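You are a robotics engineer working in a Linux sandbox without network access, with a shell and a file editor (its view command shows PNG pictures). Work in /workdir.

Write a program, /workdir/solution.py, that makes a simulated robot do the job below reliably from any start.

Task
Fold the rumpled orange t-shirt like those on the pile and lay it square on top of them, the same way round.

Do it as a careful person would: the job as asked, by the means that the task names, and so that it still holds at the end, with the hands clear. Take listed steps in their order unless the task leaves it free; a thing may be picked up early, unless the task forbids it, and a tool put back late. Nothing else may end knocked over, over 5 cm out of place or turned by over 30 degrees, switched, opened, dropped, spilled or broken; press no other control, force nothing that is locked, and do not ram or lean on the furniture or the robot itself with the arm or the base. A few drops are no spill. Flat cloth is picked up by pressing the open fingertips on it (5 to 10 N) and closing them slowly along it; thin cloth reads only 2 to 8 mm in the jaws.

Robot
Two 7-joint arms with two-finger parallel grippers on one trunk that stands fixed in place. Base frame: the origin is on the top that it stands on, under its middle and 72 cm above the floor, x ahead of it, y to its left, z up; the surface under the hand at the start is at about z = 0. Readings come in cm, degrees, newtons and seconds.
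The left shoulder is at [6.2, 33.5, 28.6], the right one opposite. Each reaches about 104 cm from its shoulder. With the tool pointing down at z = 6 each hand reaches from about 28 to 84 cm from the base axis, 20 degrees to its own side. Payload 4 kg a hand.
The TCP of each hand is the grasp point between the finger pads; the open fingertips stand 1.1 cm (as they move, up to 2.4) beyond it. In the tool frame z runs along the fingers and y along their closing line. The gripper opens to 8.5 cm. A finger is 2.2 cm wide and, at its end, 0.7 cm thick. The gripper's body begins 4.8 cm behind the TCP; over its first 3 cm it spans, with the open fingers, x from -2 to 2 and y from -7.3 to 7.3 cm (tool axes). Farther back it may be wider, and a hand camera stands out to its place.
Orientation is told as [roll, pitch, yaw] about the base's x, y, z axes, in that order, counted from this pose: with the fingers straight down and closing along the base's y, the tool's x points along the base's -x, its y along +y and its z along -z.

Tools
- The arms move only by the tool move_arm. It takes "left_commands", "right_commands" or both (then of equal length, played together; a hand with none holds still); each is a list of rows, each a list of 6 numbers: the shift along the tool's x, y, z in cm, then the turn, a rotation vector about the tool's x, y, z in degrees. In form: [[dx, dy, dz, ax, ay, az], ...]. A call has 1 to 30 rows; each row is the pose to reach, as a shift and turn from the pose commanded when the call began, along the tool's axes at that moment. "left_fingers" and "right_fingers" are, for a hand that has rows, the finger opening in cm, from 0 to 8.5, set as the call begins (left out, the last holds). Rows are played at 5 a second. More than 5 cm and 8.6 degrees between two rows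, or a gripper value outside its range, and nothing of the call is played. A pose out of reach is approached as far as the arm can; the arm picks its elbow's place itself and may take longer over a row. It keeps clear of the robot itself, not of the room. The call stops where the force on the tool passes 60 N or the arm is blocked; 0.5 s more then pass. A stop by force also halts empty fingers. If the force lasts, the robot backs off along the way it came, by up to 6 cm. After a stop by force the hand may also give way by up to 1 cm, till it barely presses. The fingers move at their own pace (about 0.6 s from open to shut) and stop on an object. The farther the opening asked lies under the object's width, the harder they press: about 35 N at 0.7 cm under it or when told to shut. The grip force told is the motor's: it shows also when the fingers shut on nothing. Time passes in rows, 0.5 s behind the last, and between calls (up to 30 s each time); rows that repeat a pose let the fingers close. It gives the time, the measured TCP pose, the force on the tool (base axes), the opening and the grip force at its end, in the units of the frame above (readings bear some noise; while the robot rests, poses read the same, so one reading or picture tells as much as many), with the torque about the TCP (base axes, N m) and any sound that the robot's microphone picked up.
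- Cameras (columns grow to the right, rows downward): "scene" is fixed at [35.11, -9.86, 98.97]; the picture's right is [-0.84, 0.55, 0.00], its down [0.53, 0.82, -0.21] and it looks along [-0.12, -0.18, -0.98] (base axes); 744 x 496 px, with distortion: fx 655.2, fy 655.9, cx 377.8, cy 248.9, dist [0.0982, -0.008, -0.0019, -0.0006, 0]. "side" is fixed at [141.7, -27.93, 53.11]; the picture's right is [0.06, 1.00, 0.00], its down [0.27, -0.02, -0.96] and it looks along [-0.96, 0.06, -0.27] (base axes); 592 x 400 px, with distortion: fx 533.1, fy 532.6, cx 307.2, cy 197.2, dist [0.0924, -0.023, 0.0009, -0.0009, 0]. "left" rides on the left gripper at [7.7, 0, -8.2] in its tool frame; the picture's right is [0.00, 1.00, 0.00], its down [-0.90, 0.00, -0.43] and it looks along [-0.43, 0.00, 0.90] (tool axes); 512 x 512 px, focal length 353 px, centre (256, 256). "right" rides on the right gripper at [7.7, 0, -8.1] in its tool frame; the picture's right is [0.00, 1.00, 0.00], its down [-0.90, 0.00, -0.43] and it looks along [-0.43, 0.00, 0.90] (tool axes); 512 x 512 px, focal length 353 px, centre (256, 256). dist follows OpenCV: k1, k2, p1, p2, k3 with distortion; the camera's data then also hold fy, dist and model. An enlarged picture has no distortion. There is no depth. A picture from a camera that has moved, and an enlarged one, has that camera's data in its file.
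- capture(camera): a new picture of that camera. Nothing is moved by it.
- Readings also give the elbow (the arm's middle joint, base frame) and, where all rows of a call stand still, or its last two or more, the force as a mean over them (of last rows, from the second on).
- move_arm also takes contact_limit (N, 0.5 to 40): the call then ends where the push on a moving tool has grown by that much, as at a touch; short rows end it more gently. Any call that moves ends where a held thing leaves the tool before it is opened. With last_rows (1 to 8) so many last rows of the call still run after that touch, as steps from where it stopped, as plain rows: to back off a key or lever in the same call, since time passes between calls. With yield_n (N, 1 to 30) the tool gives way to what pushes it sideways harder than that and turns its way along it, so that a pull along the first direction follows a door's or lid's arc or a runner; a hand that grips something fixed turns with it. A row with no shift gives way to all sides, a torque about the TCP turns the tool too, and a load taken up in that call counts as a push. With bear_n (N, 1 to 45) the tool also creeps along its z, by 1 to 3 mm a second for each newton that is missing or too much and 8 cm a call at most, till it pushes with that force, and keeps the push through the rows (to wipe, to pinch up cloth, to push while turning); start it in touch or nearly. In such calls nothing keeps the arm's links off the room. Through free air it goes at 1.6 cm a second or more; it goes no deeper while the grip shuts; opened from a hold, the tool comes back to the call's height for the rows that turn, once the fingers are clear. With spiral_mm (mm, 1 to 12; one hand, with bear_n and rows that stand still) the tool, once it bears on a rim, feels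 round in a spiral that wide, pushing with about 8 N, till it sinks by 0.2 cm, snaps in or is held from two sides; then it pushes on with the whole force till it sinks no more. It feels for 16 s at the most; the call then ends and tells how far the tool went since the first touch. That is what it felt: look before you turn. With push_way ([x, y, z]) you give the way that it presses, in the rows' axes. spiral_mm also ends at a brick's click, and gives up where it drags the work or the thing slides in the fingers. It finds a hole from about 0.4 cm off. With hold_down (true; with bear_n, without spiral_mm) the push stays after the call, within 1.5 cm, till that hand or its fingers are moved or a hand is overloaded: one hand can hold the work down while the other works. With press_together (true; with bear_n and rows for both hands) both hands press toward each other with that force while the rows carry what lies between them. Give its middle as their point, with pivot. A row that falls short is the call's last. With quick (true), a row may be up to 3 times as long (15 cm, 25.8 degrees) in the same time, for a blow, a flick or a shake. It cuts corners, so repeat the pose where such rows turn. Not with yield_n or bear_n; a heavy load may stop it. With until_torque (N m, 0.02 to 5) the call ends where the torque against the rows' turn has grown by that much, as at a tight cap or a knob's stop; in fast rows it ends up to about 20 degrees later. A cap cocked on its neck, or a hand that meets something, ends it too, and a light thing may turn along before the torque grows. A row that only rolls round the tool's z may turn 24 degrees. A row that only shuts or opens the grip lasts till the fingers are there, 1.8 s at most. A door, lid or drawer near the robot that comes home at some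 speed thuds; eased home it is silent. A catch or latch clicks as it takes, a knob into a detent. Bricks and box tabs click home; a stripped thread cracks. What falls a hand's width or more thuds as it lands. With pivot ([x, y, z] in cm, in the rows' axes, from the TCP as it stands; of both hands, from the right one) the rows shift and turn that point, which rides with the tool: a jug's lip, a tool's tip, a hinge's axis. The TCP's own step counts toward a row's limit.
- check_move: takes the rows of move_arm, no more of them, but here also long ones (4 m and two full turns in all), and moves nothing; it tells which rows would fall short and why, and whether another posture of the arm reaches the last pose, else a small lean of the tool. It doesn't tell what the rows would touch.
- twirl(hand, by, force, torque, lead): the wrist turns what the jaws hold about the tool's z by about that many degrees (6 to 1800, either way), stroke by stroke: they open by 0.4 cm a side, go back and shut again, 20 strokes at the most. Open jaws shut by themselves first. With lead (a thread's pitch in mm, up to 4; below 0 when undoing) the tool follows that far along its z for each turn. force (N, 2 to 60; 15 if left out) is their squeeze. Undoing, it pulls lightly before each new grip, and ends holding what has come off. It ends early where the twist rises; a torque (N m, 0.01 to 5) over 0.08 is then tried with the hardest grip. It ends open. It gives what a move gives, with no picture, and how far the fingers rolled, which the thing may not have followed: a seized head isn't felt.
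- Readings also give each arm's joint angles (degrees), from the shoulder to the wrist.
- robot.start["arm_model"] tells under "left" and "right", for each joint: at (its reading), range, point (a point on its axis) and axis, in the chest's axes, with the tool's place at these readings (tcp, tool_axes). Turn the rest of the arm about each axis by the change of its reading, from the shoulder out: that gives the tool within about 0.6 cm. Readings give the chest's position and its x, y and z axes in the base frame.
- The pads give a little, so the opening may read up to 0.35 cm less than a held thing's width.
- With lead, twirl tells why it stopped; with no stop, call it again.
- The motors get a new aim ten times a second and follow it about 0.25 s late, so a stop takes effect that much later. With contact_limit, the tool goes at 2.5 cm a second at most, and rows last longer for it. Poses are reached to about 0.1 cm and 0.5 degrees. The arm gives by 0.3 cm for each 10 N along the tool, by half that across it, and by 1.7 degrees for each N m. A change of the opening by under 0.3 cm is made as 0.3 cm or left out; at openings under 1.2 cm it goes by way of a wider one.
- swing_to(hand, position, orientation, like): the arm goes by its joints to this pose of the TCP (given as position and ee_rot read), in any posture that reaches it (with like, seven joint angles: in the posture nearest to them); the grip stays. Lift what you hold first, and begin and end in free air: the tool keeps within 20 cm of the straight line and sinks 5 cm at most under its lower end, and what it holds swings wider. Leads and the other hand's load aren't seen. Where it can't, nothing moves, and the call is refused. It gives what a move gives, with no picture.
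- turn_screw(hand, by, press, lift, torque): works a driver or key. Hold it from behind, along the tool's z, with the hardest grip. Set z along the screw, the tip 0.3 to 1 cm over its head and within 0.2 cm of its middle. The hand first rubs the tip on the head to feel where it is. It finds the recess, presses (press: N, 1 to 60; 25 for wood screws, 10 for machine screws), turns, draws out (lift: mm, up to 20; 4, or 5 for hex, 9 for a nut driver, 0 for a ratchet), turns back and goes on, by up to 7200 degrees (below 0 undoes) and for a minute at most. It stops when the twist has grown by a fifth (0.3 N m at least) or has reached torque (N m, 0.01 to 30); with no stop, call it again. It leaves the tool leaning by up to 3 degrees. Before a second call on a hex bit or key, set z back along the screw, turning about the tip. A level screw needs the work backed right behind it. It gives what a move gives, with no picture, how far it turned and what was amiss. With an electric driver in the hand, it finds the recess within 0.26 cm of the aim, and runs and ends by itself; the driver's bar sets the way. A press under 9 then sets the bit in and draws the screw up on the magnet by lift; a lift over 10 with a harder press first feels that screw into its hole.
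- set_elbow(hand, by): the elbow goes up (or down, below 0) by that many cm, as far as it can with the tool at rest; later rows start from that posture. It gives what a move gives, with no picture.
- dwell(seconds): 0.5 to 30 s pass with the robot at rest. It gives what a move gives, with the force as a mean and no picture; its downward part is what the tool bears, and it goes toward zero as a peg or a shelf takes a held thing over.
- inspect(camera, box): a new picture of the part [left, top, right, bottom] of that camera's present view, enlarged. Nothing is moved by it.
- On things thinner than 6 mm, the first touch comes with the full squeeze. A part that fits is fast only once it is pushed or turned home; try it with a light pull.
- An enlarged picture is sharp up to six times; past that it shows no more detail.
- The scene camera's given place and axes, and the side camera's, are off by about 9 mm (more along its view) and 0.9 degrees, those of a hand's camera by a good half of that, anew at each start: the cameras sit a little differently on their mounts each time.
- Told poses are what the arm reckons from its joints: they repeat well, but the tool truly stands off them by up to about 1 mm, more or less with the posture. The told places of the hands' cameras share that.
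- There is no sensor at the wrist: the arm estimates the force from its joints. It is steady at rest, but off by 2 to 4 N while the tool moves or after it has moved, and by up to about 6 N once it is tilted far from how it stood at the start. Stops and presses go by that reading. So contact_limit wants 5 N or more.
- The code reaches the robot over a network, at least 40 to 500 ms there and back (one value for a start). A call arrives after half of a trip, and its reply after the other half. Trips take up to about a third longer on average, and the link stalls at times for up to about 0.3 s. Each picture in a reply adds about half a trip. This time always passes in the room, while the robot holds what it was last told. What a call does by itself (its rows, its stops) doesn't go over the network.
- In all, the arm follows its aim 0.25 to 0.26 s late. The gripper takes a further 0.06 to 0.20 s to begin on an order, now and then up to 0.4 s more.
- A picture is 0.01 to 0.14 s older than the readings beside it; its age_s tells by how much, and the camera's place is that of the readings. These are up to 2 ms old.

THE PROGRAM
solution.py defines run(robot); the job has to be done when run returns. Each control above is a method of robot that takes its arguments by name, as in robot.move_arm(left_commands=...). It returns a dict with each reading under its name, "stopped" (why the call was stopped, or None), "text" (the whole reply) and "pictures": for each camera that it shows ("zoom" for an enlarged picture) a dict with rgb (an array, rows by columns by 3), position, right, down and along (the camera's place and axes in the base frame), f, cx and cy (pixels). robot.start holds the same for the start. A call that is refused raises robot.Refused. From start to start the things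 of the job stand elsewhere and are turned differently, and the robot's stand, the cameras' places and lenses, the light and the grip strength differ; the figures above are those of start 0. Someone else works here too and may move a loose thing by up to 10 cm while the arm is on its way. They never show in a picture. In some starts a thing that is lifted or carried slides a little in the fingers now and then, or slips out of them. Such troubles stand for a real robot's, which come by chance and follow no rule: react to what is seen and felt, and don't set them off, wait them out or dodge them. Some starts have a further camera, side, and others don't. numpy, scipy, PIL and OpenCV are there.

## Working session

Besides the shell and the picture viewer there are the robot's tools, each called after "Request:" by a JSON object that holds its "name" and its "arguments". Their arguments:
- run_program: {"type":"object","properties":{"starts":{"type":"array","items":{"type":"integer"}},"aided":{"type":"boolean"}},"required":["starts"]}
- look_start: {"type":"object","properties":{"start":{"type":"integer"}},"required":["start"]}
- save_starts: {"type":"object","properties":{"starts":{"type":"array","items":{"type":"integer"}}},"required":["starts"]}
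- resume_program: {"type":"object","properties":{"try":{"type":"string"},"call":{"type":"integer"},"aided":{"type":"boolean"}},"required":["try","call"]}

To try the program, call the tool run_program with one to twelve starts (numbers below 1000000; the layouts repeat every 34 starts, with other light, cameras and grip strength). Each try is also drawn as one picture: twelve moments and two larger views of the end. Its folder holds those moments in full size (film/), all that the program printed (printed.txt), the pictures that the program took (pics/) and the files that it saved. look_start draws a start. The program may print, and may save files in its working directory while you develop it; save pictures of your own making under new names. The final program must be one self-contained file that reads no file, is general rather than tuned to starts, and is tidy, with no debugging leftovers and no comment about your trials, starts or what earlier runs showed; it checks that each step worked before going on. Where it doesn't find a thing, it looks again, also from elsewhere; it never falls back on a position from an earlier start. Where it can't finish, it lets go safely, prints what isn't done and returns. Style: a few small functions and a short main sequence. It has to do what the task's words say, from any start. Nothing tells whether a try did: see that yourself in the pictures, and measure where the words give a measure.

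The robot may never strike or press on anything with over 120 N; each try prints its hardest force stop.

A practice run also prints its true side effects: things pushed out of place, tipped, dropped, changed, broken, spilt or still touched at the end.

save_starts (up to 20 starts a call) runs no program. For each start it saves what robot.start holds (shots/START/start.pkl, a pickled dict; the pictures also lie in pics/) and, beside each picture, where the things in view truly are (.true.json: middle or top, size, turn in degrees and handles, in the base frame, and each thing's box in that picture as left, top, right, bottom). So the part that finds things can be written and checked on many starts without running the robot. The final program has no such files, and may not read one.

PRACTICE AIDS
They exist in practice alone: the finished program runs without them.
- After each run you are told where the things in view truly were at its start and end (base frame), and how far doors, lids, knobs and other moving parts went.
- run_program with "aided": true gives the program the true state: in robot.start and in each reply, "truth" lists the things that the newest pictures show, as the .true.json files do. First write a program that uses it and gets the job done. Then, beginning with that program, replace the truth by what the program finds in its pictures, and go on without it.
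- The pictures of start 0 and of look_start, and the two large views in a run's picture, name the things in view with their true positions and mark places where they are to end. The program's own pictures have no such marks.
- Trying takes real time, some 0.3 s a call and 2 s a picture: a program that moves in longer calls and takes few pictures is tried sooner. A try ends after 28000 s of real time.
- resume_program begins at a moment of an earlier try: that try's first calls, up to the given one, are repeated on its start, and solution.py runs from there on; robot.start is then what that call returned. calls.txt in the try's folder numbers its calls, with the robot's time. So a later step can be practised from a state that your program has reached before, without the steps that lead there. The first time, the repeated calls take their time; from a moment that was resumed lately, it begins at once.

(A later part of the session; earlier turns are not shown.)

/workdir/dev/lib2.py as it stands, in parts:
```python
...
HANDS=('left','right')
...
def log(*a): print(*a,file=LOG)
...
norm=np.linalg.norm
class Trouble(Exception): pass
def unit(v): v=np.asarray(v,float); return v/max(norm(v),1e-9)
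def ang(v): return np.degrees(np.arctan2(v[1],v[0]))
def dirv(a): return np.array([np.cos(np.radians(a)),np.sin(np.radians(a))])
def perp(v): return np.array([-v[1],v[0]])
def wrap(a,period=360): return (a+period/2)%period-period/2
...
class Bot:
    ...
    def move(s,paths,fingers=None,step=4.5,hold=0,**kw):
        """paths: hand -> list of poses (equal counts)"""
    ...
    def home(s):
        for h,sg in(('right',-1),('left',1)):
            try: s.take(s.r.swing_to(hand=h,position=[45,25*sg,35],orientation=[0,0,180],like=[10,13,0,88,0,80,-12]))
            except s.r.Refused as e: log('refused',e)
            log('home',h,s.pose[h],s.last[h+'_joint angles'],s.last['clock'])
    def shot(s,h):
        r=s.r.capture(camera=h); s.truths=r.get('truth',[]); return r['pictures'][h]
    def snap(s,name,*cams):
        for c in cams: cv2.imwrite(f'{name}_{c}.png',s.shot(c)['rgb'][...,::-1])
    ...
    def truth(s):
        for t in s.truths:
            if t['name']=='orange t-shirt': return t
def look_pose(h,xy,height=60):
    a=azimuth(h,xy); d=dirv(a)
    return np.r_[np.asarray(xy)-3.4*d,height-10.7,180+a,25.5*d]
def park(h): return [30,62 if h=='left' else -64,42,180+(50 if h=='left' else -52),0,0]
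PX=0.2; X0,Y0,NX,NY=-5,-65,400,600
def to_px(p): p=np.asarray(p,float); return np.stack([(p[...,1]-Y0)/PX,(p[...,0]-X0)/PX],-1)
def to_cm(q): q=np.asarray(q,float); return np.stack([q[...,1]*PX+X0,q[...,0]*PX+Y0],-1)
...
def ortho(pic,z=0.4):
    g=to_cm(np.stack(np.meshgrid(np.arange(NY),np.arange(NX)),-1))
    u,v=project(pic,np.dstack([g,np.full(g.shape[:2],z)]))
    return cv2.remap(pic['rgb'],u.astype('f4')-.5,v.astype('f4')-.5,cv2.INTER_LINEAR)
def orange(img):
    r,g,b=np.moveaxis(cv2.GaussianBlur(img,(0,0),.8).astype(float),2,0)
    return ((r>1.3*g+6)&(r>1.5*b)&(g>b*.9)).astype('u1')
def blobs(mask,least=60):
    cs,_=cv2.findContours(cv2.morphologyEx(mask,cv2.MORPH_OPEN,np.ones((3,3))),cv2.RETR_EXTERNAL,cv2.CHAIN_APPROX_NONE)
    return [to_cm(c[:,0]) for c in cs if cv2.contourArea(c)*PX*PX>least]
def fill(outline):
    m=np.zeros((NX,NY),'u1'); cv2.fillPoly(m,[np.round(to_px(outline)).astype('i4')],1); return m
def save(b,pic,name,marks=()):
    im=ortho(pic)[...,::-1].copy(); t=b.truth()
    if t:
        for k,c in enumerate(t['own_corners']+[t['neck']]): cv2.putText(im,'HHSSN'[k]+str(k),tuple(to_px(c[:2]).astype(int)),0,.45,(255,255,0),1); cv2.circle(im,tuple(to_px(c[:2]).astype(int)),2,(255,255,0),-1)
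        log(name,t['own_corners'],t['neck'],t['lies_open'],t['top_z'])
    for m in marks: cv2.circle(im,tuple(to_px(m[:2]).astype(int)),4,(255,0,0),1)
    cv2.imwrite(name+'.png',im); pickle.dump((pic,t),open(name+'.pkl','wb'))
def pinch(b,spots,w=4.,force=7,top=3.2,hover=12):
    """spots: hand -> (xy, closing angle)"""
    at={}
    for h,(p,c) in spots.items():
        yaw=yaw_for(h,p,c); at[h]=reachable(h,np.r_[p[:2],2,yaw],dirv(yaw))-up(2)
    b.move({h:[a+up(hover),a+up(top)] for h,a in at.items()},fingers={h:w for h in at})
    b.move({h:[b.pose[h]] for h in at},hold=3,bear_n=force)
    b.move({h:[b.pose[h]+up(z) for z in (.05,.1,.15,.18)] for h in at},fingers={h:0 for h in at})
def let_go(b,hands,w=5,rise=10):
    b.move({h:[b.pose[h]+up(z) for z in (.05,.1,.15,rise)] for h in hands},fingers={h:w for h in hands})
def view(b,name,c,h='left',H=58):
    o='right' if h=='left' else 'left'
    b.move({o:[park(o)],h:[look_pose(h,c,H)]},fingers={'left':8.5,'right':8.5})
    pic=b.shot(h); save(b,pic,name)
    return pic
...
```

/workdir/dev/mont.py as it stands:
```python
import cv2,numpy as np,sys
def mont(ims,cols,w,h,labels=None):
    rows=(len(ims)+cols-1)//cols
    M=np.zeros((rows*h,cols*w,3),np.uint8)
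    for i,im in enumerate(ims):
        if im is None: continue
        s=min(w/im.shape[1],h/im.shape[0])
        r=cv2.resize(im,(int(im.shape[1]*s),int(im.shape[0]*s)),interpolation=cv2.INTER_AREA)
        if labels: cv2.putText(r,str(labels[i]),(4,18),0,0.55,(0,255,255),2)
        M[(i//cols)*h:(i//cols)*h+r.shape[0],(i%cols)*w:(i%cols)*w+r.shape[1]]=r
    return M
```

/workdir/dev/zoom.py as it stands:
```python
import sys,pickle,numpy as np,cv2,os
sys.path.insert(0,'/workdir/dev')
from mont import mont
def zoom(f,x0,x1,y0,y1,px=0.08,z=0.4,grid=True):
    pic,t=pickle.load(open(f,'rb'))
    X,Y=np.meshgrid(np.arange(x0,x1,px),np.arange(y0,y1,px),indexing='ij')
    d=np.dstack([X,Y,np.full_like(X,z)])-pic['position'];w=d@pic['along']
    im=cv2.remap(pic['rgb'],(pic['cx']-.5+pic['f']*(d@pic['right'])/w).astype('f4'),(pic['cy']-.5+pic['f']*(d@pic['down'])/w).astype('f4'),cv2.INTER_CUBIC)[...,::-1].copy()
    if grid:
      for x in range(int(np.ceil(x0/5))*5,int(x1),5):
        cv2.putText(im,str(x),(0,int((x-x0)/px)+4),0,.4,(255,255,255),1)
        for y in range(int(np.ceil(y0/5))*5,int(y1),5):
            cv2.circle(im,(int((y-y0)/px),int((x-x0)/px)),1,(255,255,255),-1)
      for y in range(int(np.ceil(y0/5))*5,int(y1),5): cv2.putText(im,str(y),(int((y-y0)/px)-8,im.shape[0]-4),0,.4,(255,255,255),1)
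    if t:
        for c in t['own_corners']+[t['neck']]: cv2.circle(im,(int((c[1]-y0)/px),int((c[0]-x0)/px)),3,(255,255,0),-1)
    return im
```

View /workdir/dev/v.png

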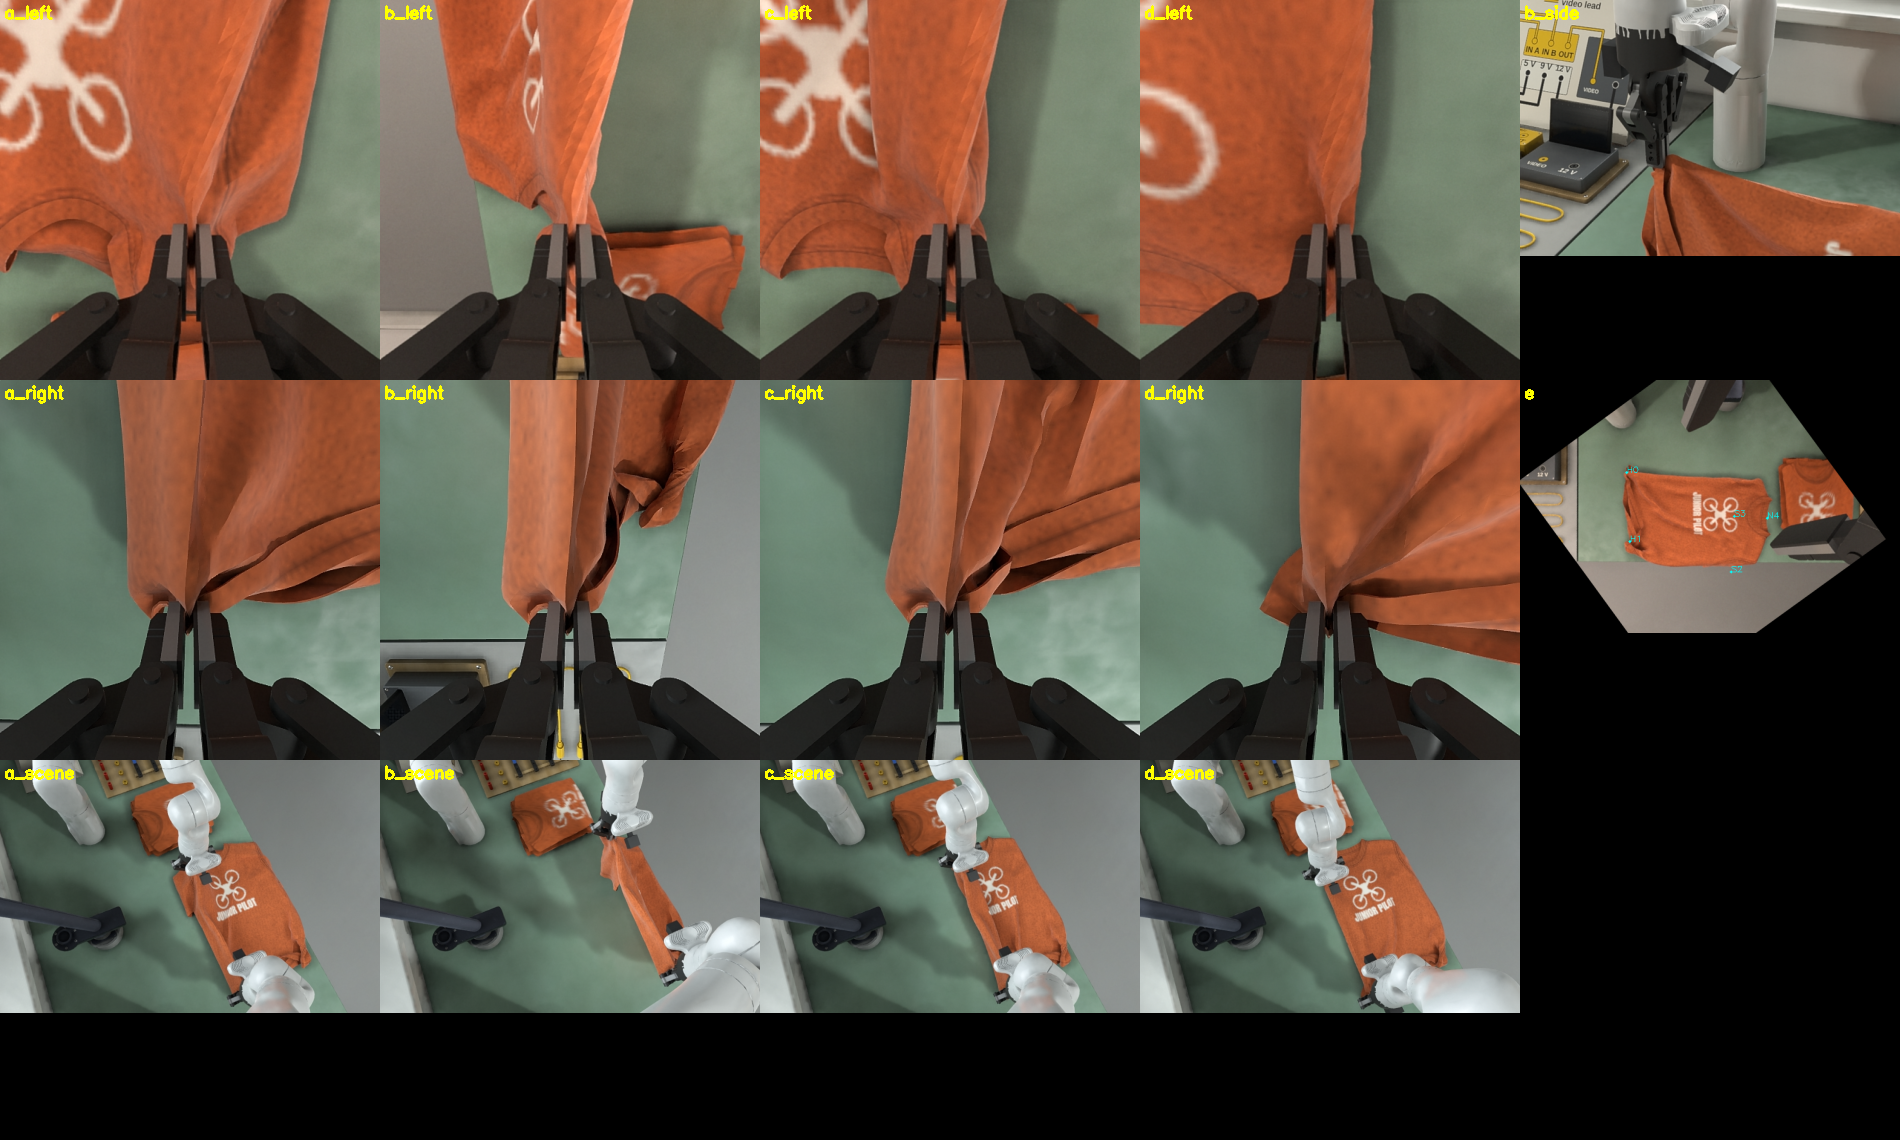

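View /workdir/dev/v2.png

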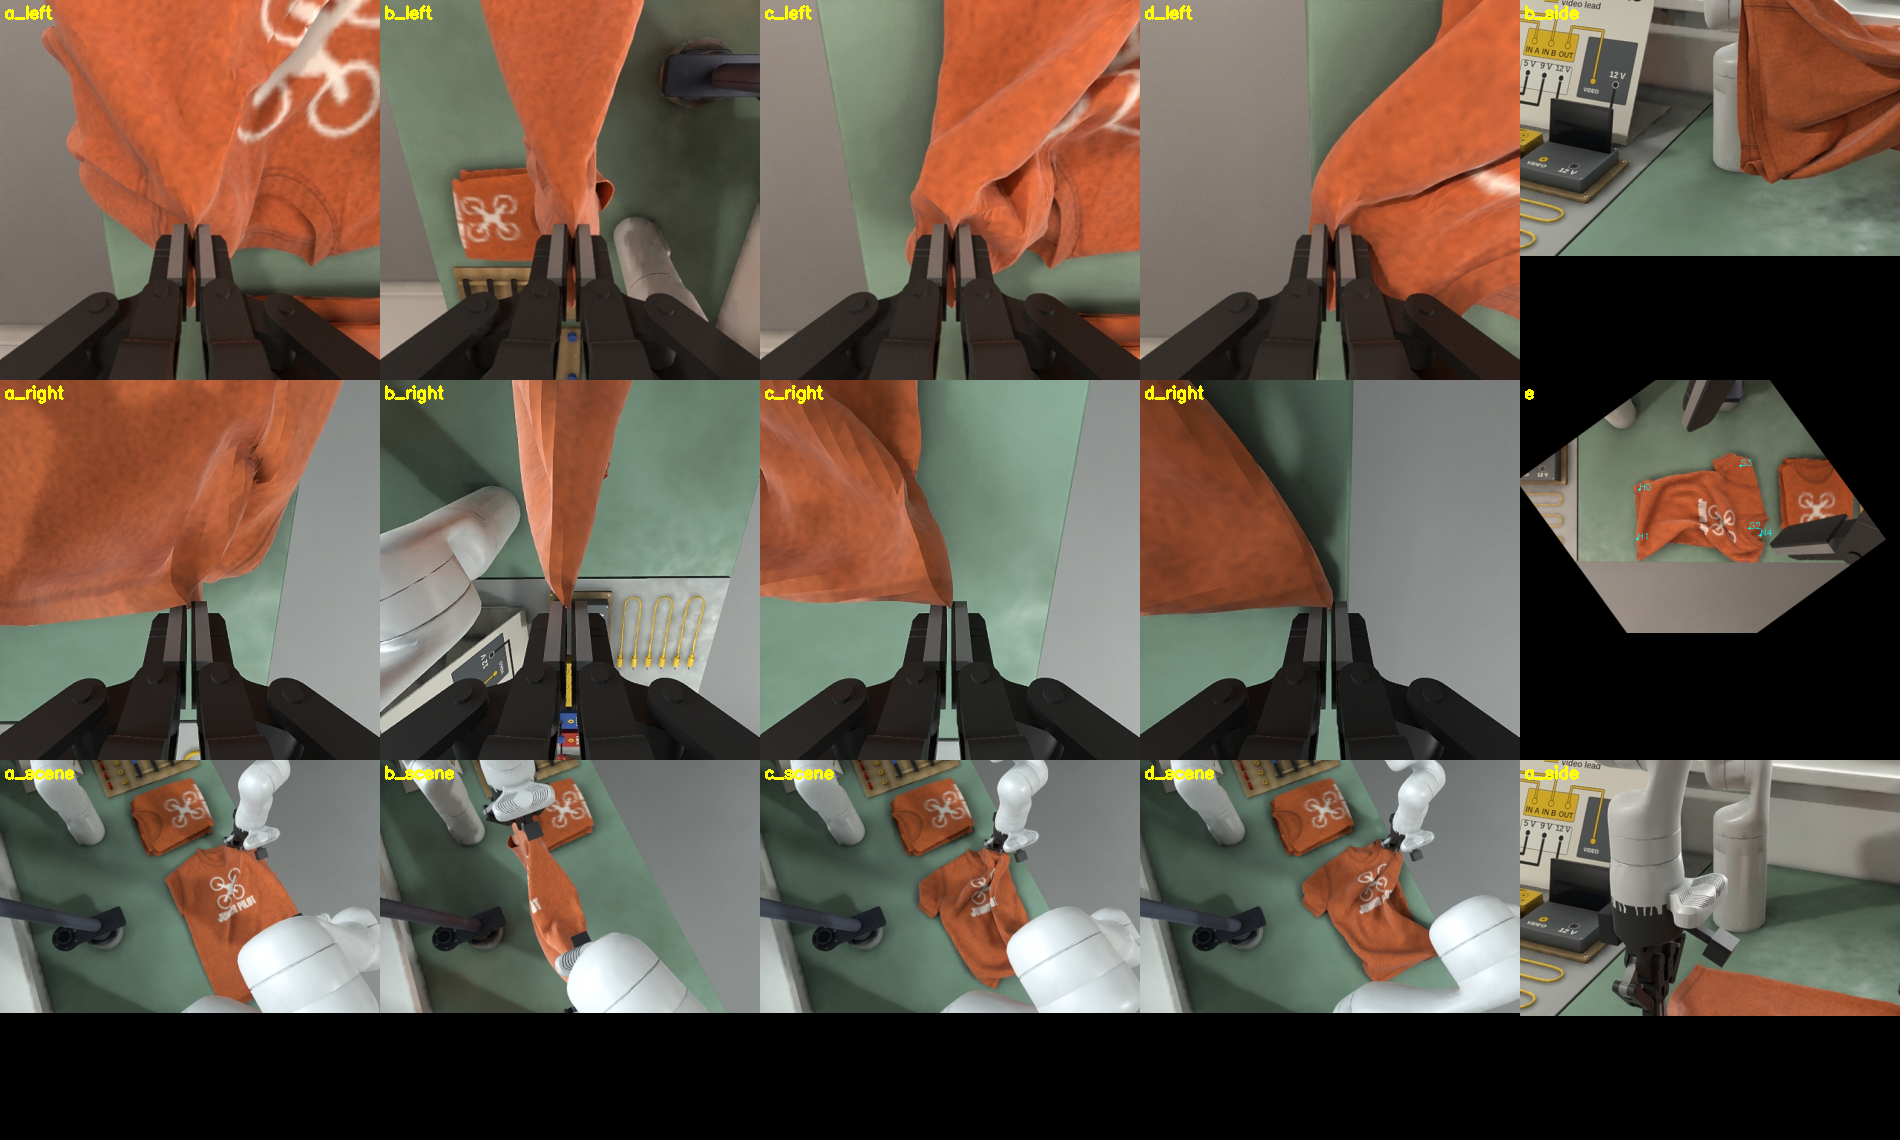

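```bash
cd /workdir && cat > dev/z.py <<'E'
#!/usr/bin/env python3
import sys; sys.path.insert(0,'/workdir/dev')
from zoom import *
# z.py out cols px x0 x1 y0 y1 z files
out=sys.argv[1];cols=int(sys.argv[2]);px,x0,x1,y0,y1,z=map(float,sys.argv[3:9]);fs=sys.argv[9:]
ims=[zoom(f,x0,x1,y0,y1,px,z) for f in fs]
cv2.imwrite(out,mont(ims,cols,ims[0].shape[1],ims[0].shape[0],[f.replace('runs/','').replace('start','s')[:-4] for f in fs]))
E
python3 dev/z.py dev/v.png 2 0.07 12 58 -40 20 0.4 runs/007_start5/e_flat.pkl runs/008_start5/e.pkl runs/009_start5/e.pkl
```

```text
(no output)
```

View /workdir/dev/v.png

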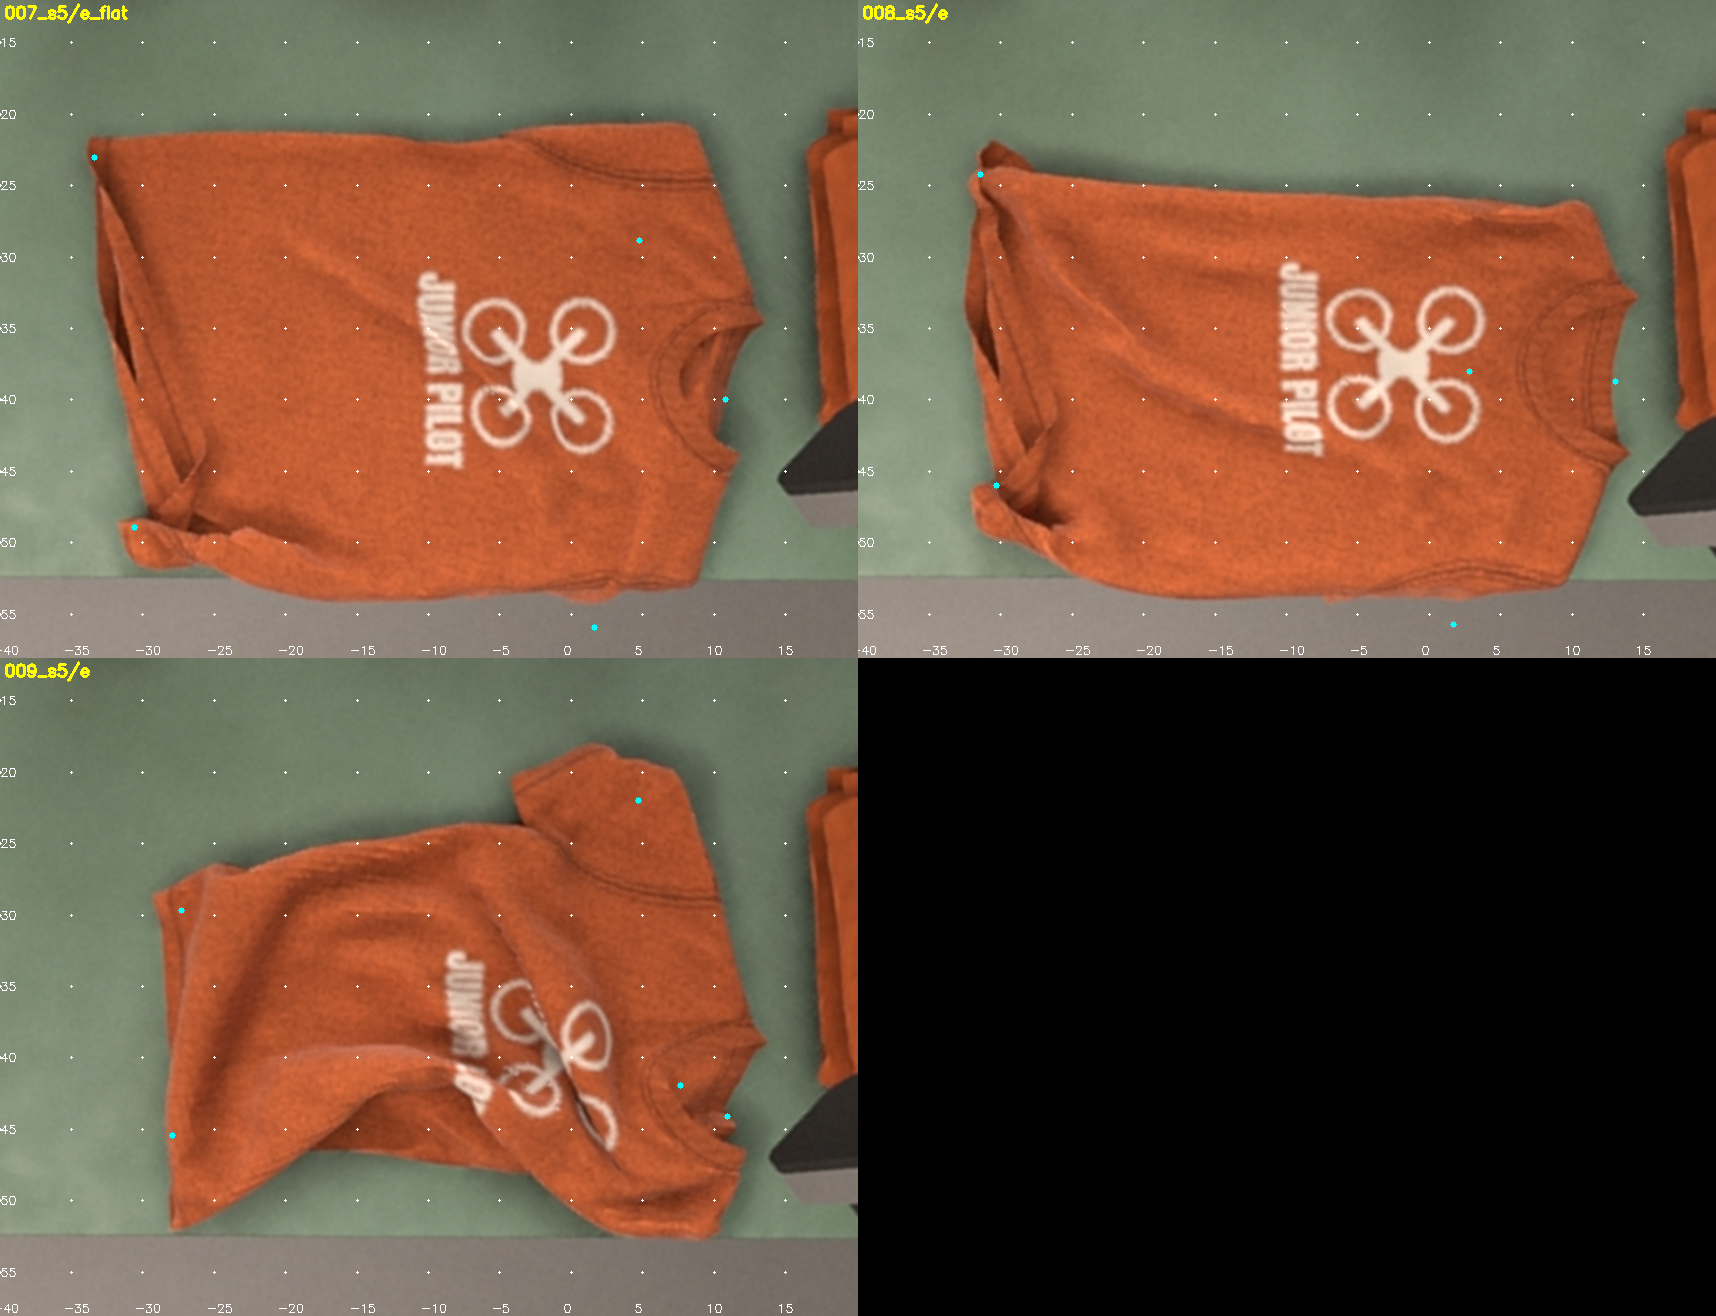

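```bash
cd /workdir
cd dev && cat > /tmp/a.py <<'E'
import sys,glob; sys.path.insert(0,'/workdir/dev')
from lib2 import *
from mont import mont
ims=[]
fs=sorted(glob.glob('/workdir/runs/*/a_pile.pkl'))[:12]
for f in fs:
    pic,t=pickle.load(open(f,'rb')); im=ortho(pic,4.1)
    r,g,b=np.moveaxis(cv2.GaussianBlur(im,(0,0),.8).astype(float)+1,2,0)
    q=np.clip((r/g-1)*170,0,255).astype('u1')
    ims+= [im[50:350,250:].copy()[...,::-1],cv2.applyColorMap(q,cv2.COLORMAP_JET)[50:350,250:]]
    v=(r/g)[(r>1.2*g)&(r>40)]; print(f[14:26],np.histogram(v,np.arange(1.2,2.9,.1))[0])
cv2.imwrite('v.png',mont(ims,6,300,258,['']*len(ims)))
E
python3 /tmp/a.py
```

```text
006_start0/a [3554 2246  655  564  478  478  534 1270 3664 3877 1588   44   19    8    1    3]
006_start1/a [4684  650  585  522  473  517  660 2095 7340  486  102   48    9   10    8    6]
006_start16/ [5483 1195  676  557  559  583  676 1740 2863 3655 1645   70   51   21   14   14]
006_start20/ [8781  745  604  561  411  481  566 1786 5591  120    8    8   10    6   11    9]
006_start5/a [5816 2135  636  609  507  498  544  832 1968 6099 2333   82   26   10    9    7]
006_start9/a [1070  719  611  476  475  533  701 6219  916   17    4    6    4    4    3    3]
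007_start0/a [3168 2242  611  481  418  450  454  889 2765 3427 1471   25    5    3    3    2]
007_start1/a [4203  644  587  478  419  473  543 1276 6987  142    9    7    3    4    5    4]
007_start16/ [4575 1113  579  536  455  450  579 1656 2277 3459 1214   26   12    3    4    4]
007_start20/ [8047  708  651  470  455  459  573 1666 5577  116   12   12   11    9    1    4]
007_start5/a [5422 2073  621  574  473  460  472  610  940 5947 2075   52   30   10    6    3]
007_start9/a [ 976  691  571  458  471  499  704 6288  806   13    7    5    5    6    5    4]
```

View /workdir/dev/v.png

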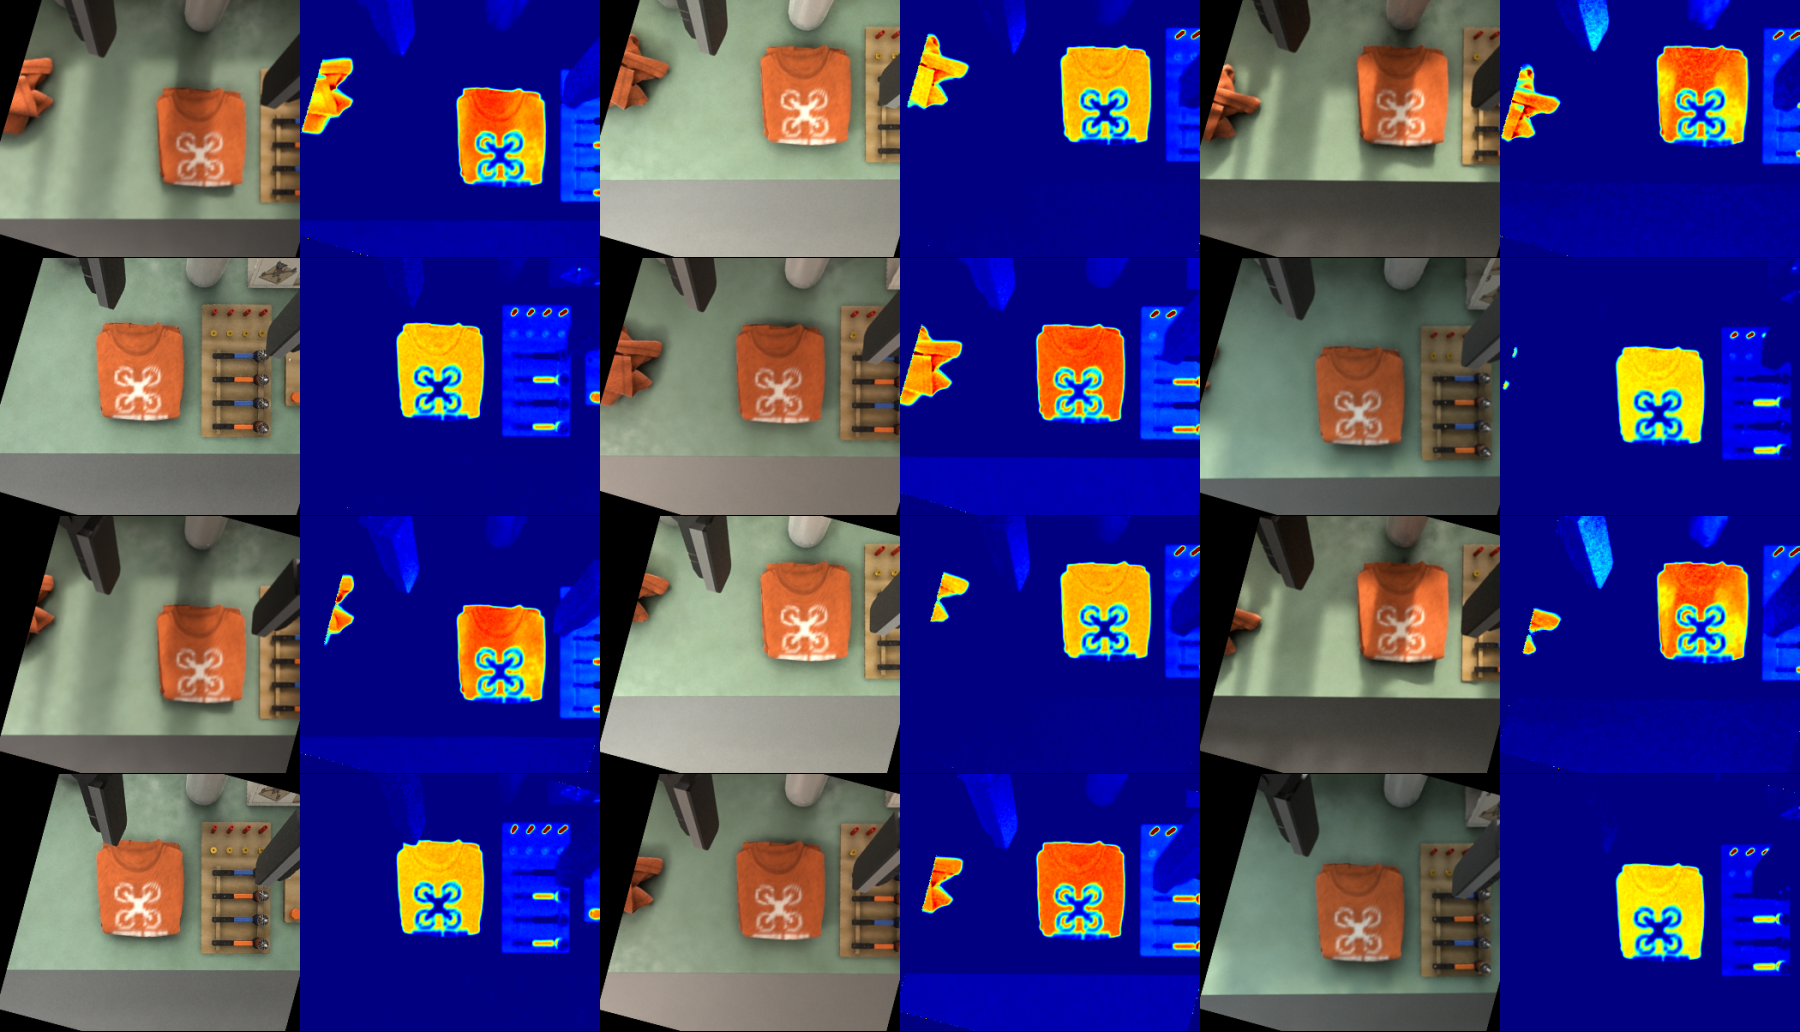

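```bash
cd /workdir && python3 - <<'E'
s=open('dev/lib2.py').read()
s=s.replace("return ((r>1.3*g+6)&(r>1.5*b)&(g>b*.9)).astype('u1')","return ((r>1.5*g+3)&(r>1.8*b)).astype('u1')")
s+='''
def nearest_blob(pic,p,hide=None):
    m=orange(ortho(pic))
    if hide is not None: m[hide>0]=0
    return min(blobs(m),key=lambda o:norm(o-p,axis=1).min())
def inward(o,tip,d=2.0):
    g=to_cm(np.argwhere(fill(o))[:,::-1]); g=g[norm(g-tip,axis=1)<5]
    u=unit(g.mean(0)-tip); return tip+d*u,ang(u)
def table_edge(pic,y):
    im=ortho(pic,0).astype(float); j=int(to_px([0,y])[0]); im=im[:,j-60:j+60]
    green=np.median(im[...,1]/(im[...,0]+im[...,2]+1),axis=1); seen=np.median(im.sum(2),axis=1)>0
    k=np.arange(200,NX-8); drop=np.where(seen[k+7],np.minimum(green[k-4],green[k-7])-np.maximum(green[k+4],green[k+7]),-1)*(green[k+4]>.4)
    return X0+PX*np.mean(k[drop>.8*drop.max()])
def carry(b,way,**kw):
    """way: list of (left xyz, right xyz); the hands turn with the line between them"""
    was=ang(b.pose['left'][:2]-b.pose['right'][:2]); paths={h:[] for h in HANDS}
    for pair in way:
        turn=wrap(ang(np.subtract(*pair)[:2])-was)
        for h,p in zip(HANDS,pair):
            lean=b.pose[h][4:]
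            paths[h].append(np.r_[p,b.pose[h][3]+turn,norm(lean)*dirv(ang(lean)+turn)])
    b.move(paths,**kw)
def span(b): return norm(b.pose['left'][:3]-b.pose['right'][:3])
'''
open('dev/lib2.py','w').write(s)
E
cat > solution.py <<'E'
import sys,os
sys.path.insert(0,'/workdir/dev')
from lib2 import *
def held(b):
    for h in HANDS:
        if b.last[h+'_width']<.1: raise Trouble('empty '+h)
def job(b):
    b.home()
    b.move({'left':[look_pose('left',[33,25],50)],'right':[look_pose('right',[34,-18],50)]})
    pl=b.shot('left'); save(b,pl,'a_pile'); pr=b.shot('right')
    pile=max(blobs(orange(ortho(pl,4))),key=lambda o:o[:,1].mean() if len(o)>350 else -99)
    py=(pile[:,1].min()+pile[:,1].max())/2; px=pile[:,0].min()+12.2
    xe=table_edge(pr,-18); log('pile',px,py,'xe',xe)
    hide=cv2.dilate(fill(cv2.convexHull(pile.astype('f4'))[:,0]),np.ones((19,19)))
    heap=nearest_blob(pr,[28,-16],hide); c=heap.mean(0)
    tip=heap[np.argmax(norm(heap-c,axis=1))]
    p,a=inward(heap,tip,2.5); save(b,pr,'b_heap',[p])
    b.move({'right':[park('right')]})
    pinch(b,{'left':(p,a+90)},top=3.4)
    yl=b.pose['left'][3]; xl=35
    b.move({'left':[[*p,25,yl],[xl,-16,58,yl],[xl,-10,50,yl],[xl,29,31,yl]]})
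    b.move({'right':[look_pose('right',[xl,-14],42)]})
    pic=b.shot('right'); bl=nearest_blob(pic,[xl,0],hide)
    tip=bl[np.argmax(norm(bl-b.pose['left'][:2],axis=1))]; p,a=inward(bl,tip)
    save(b,pic,'c_tail',[p])
    pinch(b,{'right':(p,a+90)},w=3); held(b)
    log('span',span(b)); s=50
    carry(b,[([36,22,38],[36,-20,18])]+[([x,-28+s,z+dz],[x,-28,z]) for x,z,dz in((18,38,0),(20,28,0),(44,8,3),(49,5,4))])
    let_go(b,['left'])
    b.move({'left':[look_pose('left',[30,-7],50)]},fingers={'left':8.5})
    pic=b.shot('left'); bl=nearest_blob(pic,[35,-10],hide); tip=bl[np.argmin(bl@[1,.5])]; p,a=inward(bl,tip,2.5)
    save(b,pic,'d_diag',[p])
    edge=ang(p-b.pose['right'][:2])
    pinch(b,{'left':(p,edge+90)},w=3); held(b)
    gap=span(b); log('gap',gap)
    y0=py-16; yh=y0-44
    def both(x,z,dx,dz): return [x+dx,yh+np.sqrt((gap+1)**2-dx*dx-dz*dz),z+dz],[x,yh,z]
    mid=([28,-8,30],[46,-28,16])
    carry(b,[mid,both(28,44,0,12),both(17,42,0,13),both(19,32,0,12),both(46,7,5,8),both(52,4,9,0)])
    let_go(b,HANDS)
    view(b,'e_flat',[36,y0-22])
    t=b.truth(); H0=np.array(t['own_corners'][0][:2]); N=np.array(t['neck'][:2])
    u=dirv(ang(N-H0)+18.6); v=-perp(u)
    H=H0+4.2*v+2.3*u; S=N-10.5*v-3*u
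    pinch(b,{'left':(S,ang(S-H)+90),'right':(H,ang(S-H)+90)},w=3); held(b)
    L=span(b); log('L',L); ys=y0-4; xn=min(xe-24,29)
    def both(x,z,t=2,dz=0): return [x,ys+t/2,z+dz],[x,ys-np.sqrt((L+t)**2-dz*dz)+t/2,z]
    carry(b,[both(34,14,1),both(50,41),both(xe+5,30)]); b.snap('f1','left','right','side')
    carry(b,[both(xe+5,9),both(xe-2,4.5),both(xn+5,4),both(xn+1,3.2,.6)]); b.snap('f2','left','right')
    let_go(b,HANDS,w=3)
    view(b,'f_one',[xn+13,y0-22])
    xf=xn+21
    pinch(b,{'left':([xf,ys],0),'right':([xf,ys-L+.5],0)},w=3); held(b)
    L-=.5
    carry(b,[both(xf-4,7,1,2),both(xf-15,12,1.5,8),both(xf-17,10,1.5,9),both(xf-6,4.5,1.5,1),both(xf-.8,3.2,.6)]); b.snap('g1','left','right')
    let_go(b,HANDS,w=3)
    view(b,'g_two',[xn+11,y0-22])
    ym=ys+3-22.7
    pinch(b,{'left':([xn+18.7,ym],90),'right':([xn+2.3,ym],90)},w=3,top=3.8); held(b)
    L=span(b)+.5
    def both(x,y,z,a): d=np.r_[dirv(a),0]*L/2; return np.array([x,y,z])+d,np.array([x,y,z])-d
    carry(b,[both(xn+10.5,ym,33,0)]); b.snap('h1','left','right','side')
    carry(b,[both(xn+10,ym+(py-ym)*k,33,90*k) for k in (.33,.67)]+[both(px-13,py,33,90),both(px-13,py,29,90)]); b.snap('h2','left','right','side')
    carry(b,[both(px-2,py,22,90),both(px+6,py,13,90),both(px+10.5,py,8,90)]); b.snap('h3','left','right','side')
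    let_go(b,HANDS,w=3)
    b.move({'right':[[40,-20,35,200]],'left':[look_pose('left',[px,py],45)]},fingers={'left':8.5,'right':8.5})
    save(b,b.shot('left'),'i_end'); b.snap('i','side')
def run(robot):
    b=Bot(robot)
    try: job(b)
    except Trouble as e: print('trouble',e,b.last['clock'])
E
```

```text
(no output)
```

Request:
{"name": "run_program", "arguments": {"starts": [0,1,5,9,16,20], "aided": true}}

```text
start 0: the program ran to its end; ended at 98 s after 28 calls; force stops 1, the hardest at 60 N; side effects: none; picture: runs/010_start0/film.png
truly, at the start (base frame, cm): orange t-shirt middle [26.2, -14.8, 3.3], its own corners (two of the hem, then the upper outer ends) [[27.3, -9.8, 3.5], [28.9, -11.7, 0.1], [26.7, -18.8, 0.1], [20.3, -4.3, 1.1]], the middle of its top edge [20.0, -16.1, 0.2], 17% lying open; folded orange t-shirt middle [37.0, 32.3, 3.1], turned 91.0 degrees
truly, at the end (base frame, cm): orange t-shirt middle [41.2, -9.0, 0.9], its own corners (two of the hem, then the upper outer ends) [[30.9, 6.5, 3.5], [56.8, 0.6, 2.1], [52.4, -27.1, 3.3], [20.9, -4.4, 0.1]], the middle of its top edge [33.6, -25.6, 0.2], 66% lying open
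trouble move 98.3

start 1: the program ran to its end; ended at 170 s after 68 calls; force stops 0; side effects: none; picture: runs/010_start1/film.png
truly, at the start (base frame, cm): orange t-shirt middle [20.8, -14.1, 3.3], its own corners (two of the hem, then the upper outer ends) [[24.6, -10.6, 3.5], [24.8, -13.1, 0.1], [19.0, -17.7, 0.1], [21.8, -2.1, 1.1]], the middle of its top edge [14.9, -11.7, 0.2], 17% lying open
truly, at the end (base frame, cm): orange t-shirt middle [26.3, 34.0, 5.0], its own corners (two of the hem, then the upper outer ends) [[20.4, 24.4, 4.4], [23.6, 44.4, 0.7], [16.0, 40.1, 4.1], [18.9, 29.3, 5.9]], the middle of its top edge [14.3, 33.1, 3.2], 35% lying open; folded orange t-shirt middle [27.0, 32.3, 3.1], turned 91.0 degrees; folded orange t-shirt middle [26.2, 31.8, 1.0], turned 89.0 degrees; thumb nut middle [17.5, 50.2, 1.2], turned -90.0 degrees; red spacer middle [12.5, 50.2, 2.1], turned 90.0 degrees; thumb nut middle [17.5, 54.2, 1.2], turned -90.0 degrees; red spacer middle [12.5, 54.2, 2.1], turned 90.0 degrees; arm parts board middle [26.8, 56.2, 1.1], turned 90.0 degrees; blue motor arm middle [23.1, 56.6, 3.5], turned 90.0 degrees; orange motor arm middle [28.9, 56.6, 3.5], turned 90.0 degrees; thumb nut middle [17.5, 58.2, 1.2], turned -90.0 degrees; red spacer middle [12.5, 58.2, 2.1], turned 90.0 degrees; blue motor arm middle [34.7, 56.6, 3.5], turned 90.0 degrees; orange motor arm middle [40.5, 56.6, 3.5], turned 90.0 degrees; thumb nut middle [17.5, 62.2, 1.2], turned -90.0 degrees

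start 5: the program ran to its end; ended at 143 s after 52 calls; force stops 0; side effects: club tee is still touched; picture: runs/010_start5/film.png
truly, at the start (base frame, cm): orange t-shirt middle [29.7, -14.0, 3.3], its own corners (two of the hem, then the upper outer ends) [[32.2, -9.5, 3.5], [33.2, -11.8, 0.1], [29.0, -18.0, 0.1], [27.1, -2.3, 1.1]], the middle of its top edge [23.4, -13.4, 0.2], 18% lying open
truly, at the end (base frame, cm): orange t-shirt middle [40.8, -5.0, 0.9], its own corners (two of the hem, then the upper outer ends) [[34.3, -29.9, 0.5], [43.5, -27.7, 0.2], [38.6, 8.8, 0.1], [44.9, 2.2, 0.8]], the middle of its top edge [40.1, 14.5, 0.2], 45% lying open; folded orange t-shirt middle [31.2, 26.8, 1.0], turned 89.0 degrees; folded orange t-shirt middle [32.0, 27.3, 3.1], turned 91.0 degrees
trouble empty right 143.4

start 9: the program ran to its end; ended at 55 s after 15 calls; force stops 0; side effects: club tee is still touched; picture: runs/010_start9/film.png
truly, at the start (base frame, cm): orange t-shirt middle [29.5, -25.1, 3.3], its own corners (two of the hem, then the upper outer ends) [[31.9, -20.5, 3.5], [33.0, -22.8, 0.1], [29.0, -29.1, 0.1], [26.6, -13.4, 1.1]], the middle of its top edge [23.2, -24.7, 0.2], 17% lying open; folded orange t-shirt middle [37.0, 22.3, 3.1], turned 91.0 degrees
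truly, at the end (base frame, cm): orange t-shirt middle [36.1, 14.9, 10.7], its own corners (two of the hem, then the upper outer ends) [[34.8, 16.5, 4.3], [35.5, -7.4, 0.2], [36.6, 2.4, 0.9], [34.6, 30.1, 28.9]], the middle of its top edge [30.0, 23.3, 10.5], 26% lying open; folded orange t-shirt middle [36.2, 21.8, 1.0], turned 89.0 degrees; folded orange t-shirt middle [37.0, 22.3, 3.1], turned 91.0 degrees; thumb nut middle [27.5, 40.2, 1.2], turned -90.0 degrees; red spacer middle [22.5, 40.2, 2.1], turned 90.0 degrees; thumb nut middle [27.5, 44.2, 1.2], turned -90.0 degrees; red spacer middle [22.5, 44.2, 2.1], turned 90.0 degrees; blue motor arm middle [33.1, 46.6, 3.5], turned 90.0 degrees; arm parts board middle [36.8, 46.2, 1.1], turned 90.0 degrees; orange motor arm middle [38.9, 46.6, 3.5], turned 90.0 degrees; thumb nut middle [27.5, 48.2, 1.2], turned -90.0 degrees; blue motor arm middle [44.7, 46.6, 3.5], turned 90.0 degrees; red spacer middle [22.5, 48.2, 2.1], turned 90.0 degrees; orange motor arm middle [50.5, 46.6, 3.5], turned 90.0 degrees; thumb nut middle [27.5, 52.2, 1.2], turned -90.0 degrees; red spacer middle [22.5, 52.2, 2.1], turned 90.0 degrees
trouble empty right 54.5

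start 16: the program crashed; ended at 41 s after 12 calls; force stops 0; side effects: club tee is still touched; picture: runs/010_start16/film.png
truly, at the start (base frame, cm): orange t-shirt middle [28.4, -14.8, 3.3], its own corners (two of the hem, then the upper outer ends) [[32.6, -11.8, 3.5], [32.5, -14.3, 0.1], [26.2, -18.1, 0.1], [31.0, -3.1, 1.1]], the middle of its top edge [22.9, -11.7, 0.2], 18% lying open
truly, at the end (base frame, cm): orange t-shirt middle [34.1, 32.3, 17.7], its own corners (two of the hem, then the upper outer ends) [[25.7, 35.3, 11.3], [39.9, 29.6, 18.1], [39.0, 33.5, 11.1], [30.3, 22.6, 4.2]], the middle of its top edge [38.0, 34.5, 4.2], 12% lying open; folded orange t-shirt middle [27.0, 32.3, 3.1], turned 91.0 degrees; folded orange t-shirt middle [26.2, 31.8, 1.0], turned 89.0 degrees; thumb nut middle [17.5, 50.2, 1.2], turned -90.0 degrees; blue motor arm middle [34.7, 56.6, 3.5], turned 90.0 degrees; arm parts board middle [26.8, 56.2, 1.1], turned 90.0 degrees; orange motor arm middle [40.5, 56.6, 3.5], turned 90.0 degrees; orange motor arm middle [28.9, 56.6, 3.5], turned 90.0 degrees; red spacer middle [12.5, 50.2, 2.1], turned 90.0 degrees; thumb nut middle [17.5, 54.2, 1.2], turned -90.0 degrees; blue motor arm middle [23.1, 56.6, 3.5], turned 90.0 degrees; red spacer middle [12.5, 54.2, 2.1], turned 90.0 degrees; thumb nut middle [17.5, 58.2, 1.2], turned -90.0 degrees
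Traceback (most recent call last):
  File "solution.py", line 70, in run
    try: job(b)
         ~~~^^^
  File "solution.py", line 23, in job
    pic=b.shot('right'); bl=nearest_blob(pic,[xl,0],hide)
                            ~~~~~~~~~~~~^^^^^^^^^^^^^^^^^
  File "/workdir/dev/lib2.py", line 148, in nearest_blob
    return min(blobs(m),key=lambda o:norm(o-p,axis=1).min())
ValueError: min() iterable argument is empty

start 20: the program ran to its end; ended at 68 s after 22 calls; force stops 0; side effects: club tee is still touched; picture: runs/010_start20/film.png
truly, at the start (base frame, cm): orange t-shirt middle [25.2, -29.5, 3.3], its own corners (two of the hem, then the upper outer ends) [[25.9, -24.5, 3.5], [27.7, -26.3, 0.1], [26.0, -33.5, 0.1], [18.5, -19.5, 1.1]], the middle of its top edge [19.1, -31.3, 0.2], 17% lying open; folded orange t-shirt middle [32.0, 17.3, 3.1], turned 91.0 degrees; folded orange t-shirt middle [31.2, 16.8, 1.0], turned 89.0 degrees
truly, at the end (base frame, cm): orange t-shirt middle [34.4, 10.9, 4.3], its own corners (two of the hem, then the upper outer ends) [[27.2, 5.9, 2.5], [43.0, -0.5, 0.2], [28.3, -4.9, 0.1], [48.1, 23.9, 1.2]], the middle of its top edge [28.5, 16.3, 5.5], 28% lying open; folded orange t-shirt middle [31.2, 16.8, 1.0], turned 89.0 degrees; folded orange t-shirt middle [32.0, 17.3, 3.1], turned 91.0 degrees; thumb nut middle [22.5, 35.2, 1.2], turned -90.0 degrees; red spacer middle [17.5, 35.2, 2.1], turned 90.0 degrees; thumb nut middle [22.5, 39.2, 1.2], turned -90.0 degrees; arm parts board middle [31.8, 41.2, 1.1], turned 90.0 degrees; thumb nut middle [22.5, 43.2, 1.2], turned -90.0 degrees; blue motor arm middle [28.1, 41.6, 3.5], turned 90.0 degrees; orange motor arm middle [33.9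, 41.6, 3.5], turned 90.0 degrees; blue motor arm middle [39.7, 41.6, 3.5], turned 90.0 degrees
trouble empty right 67.6
```

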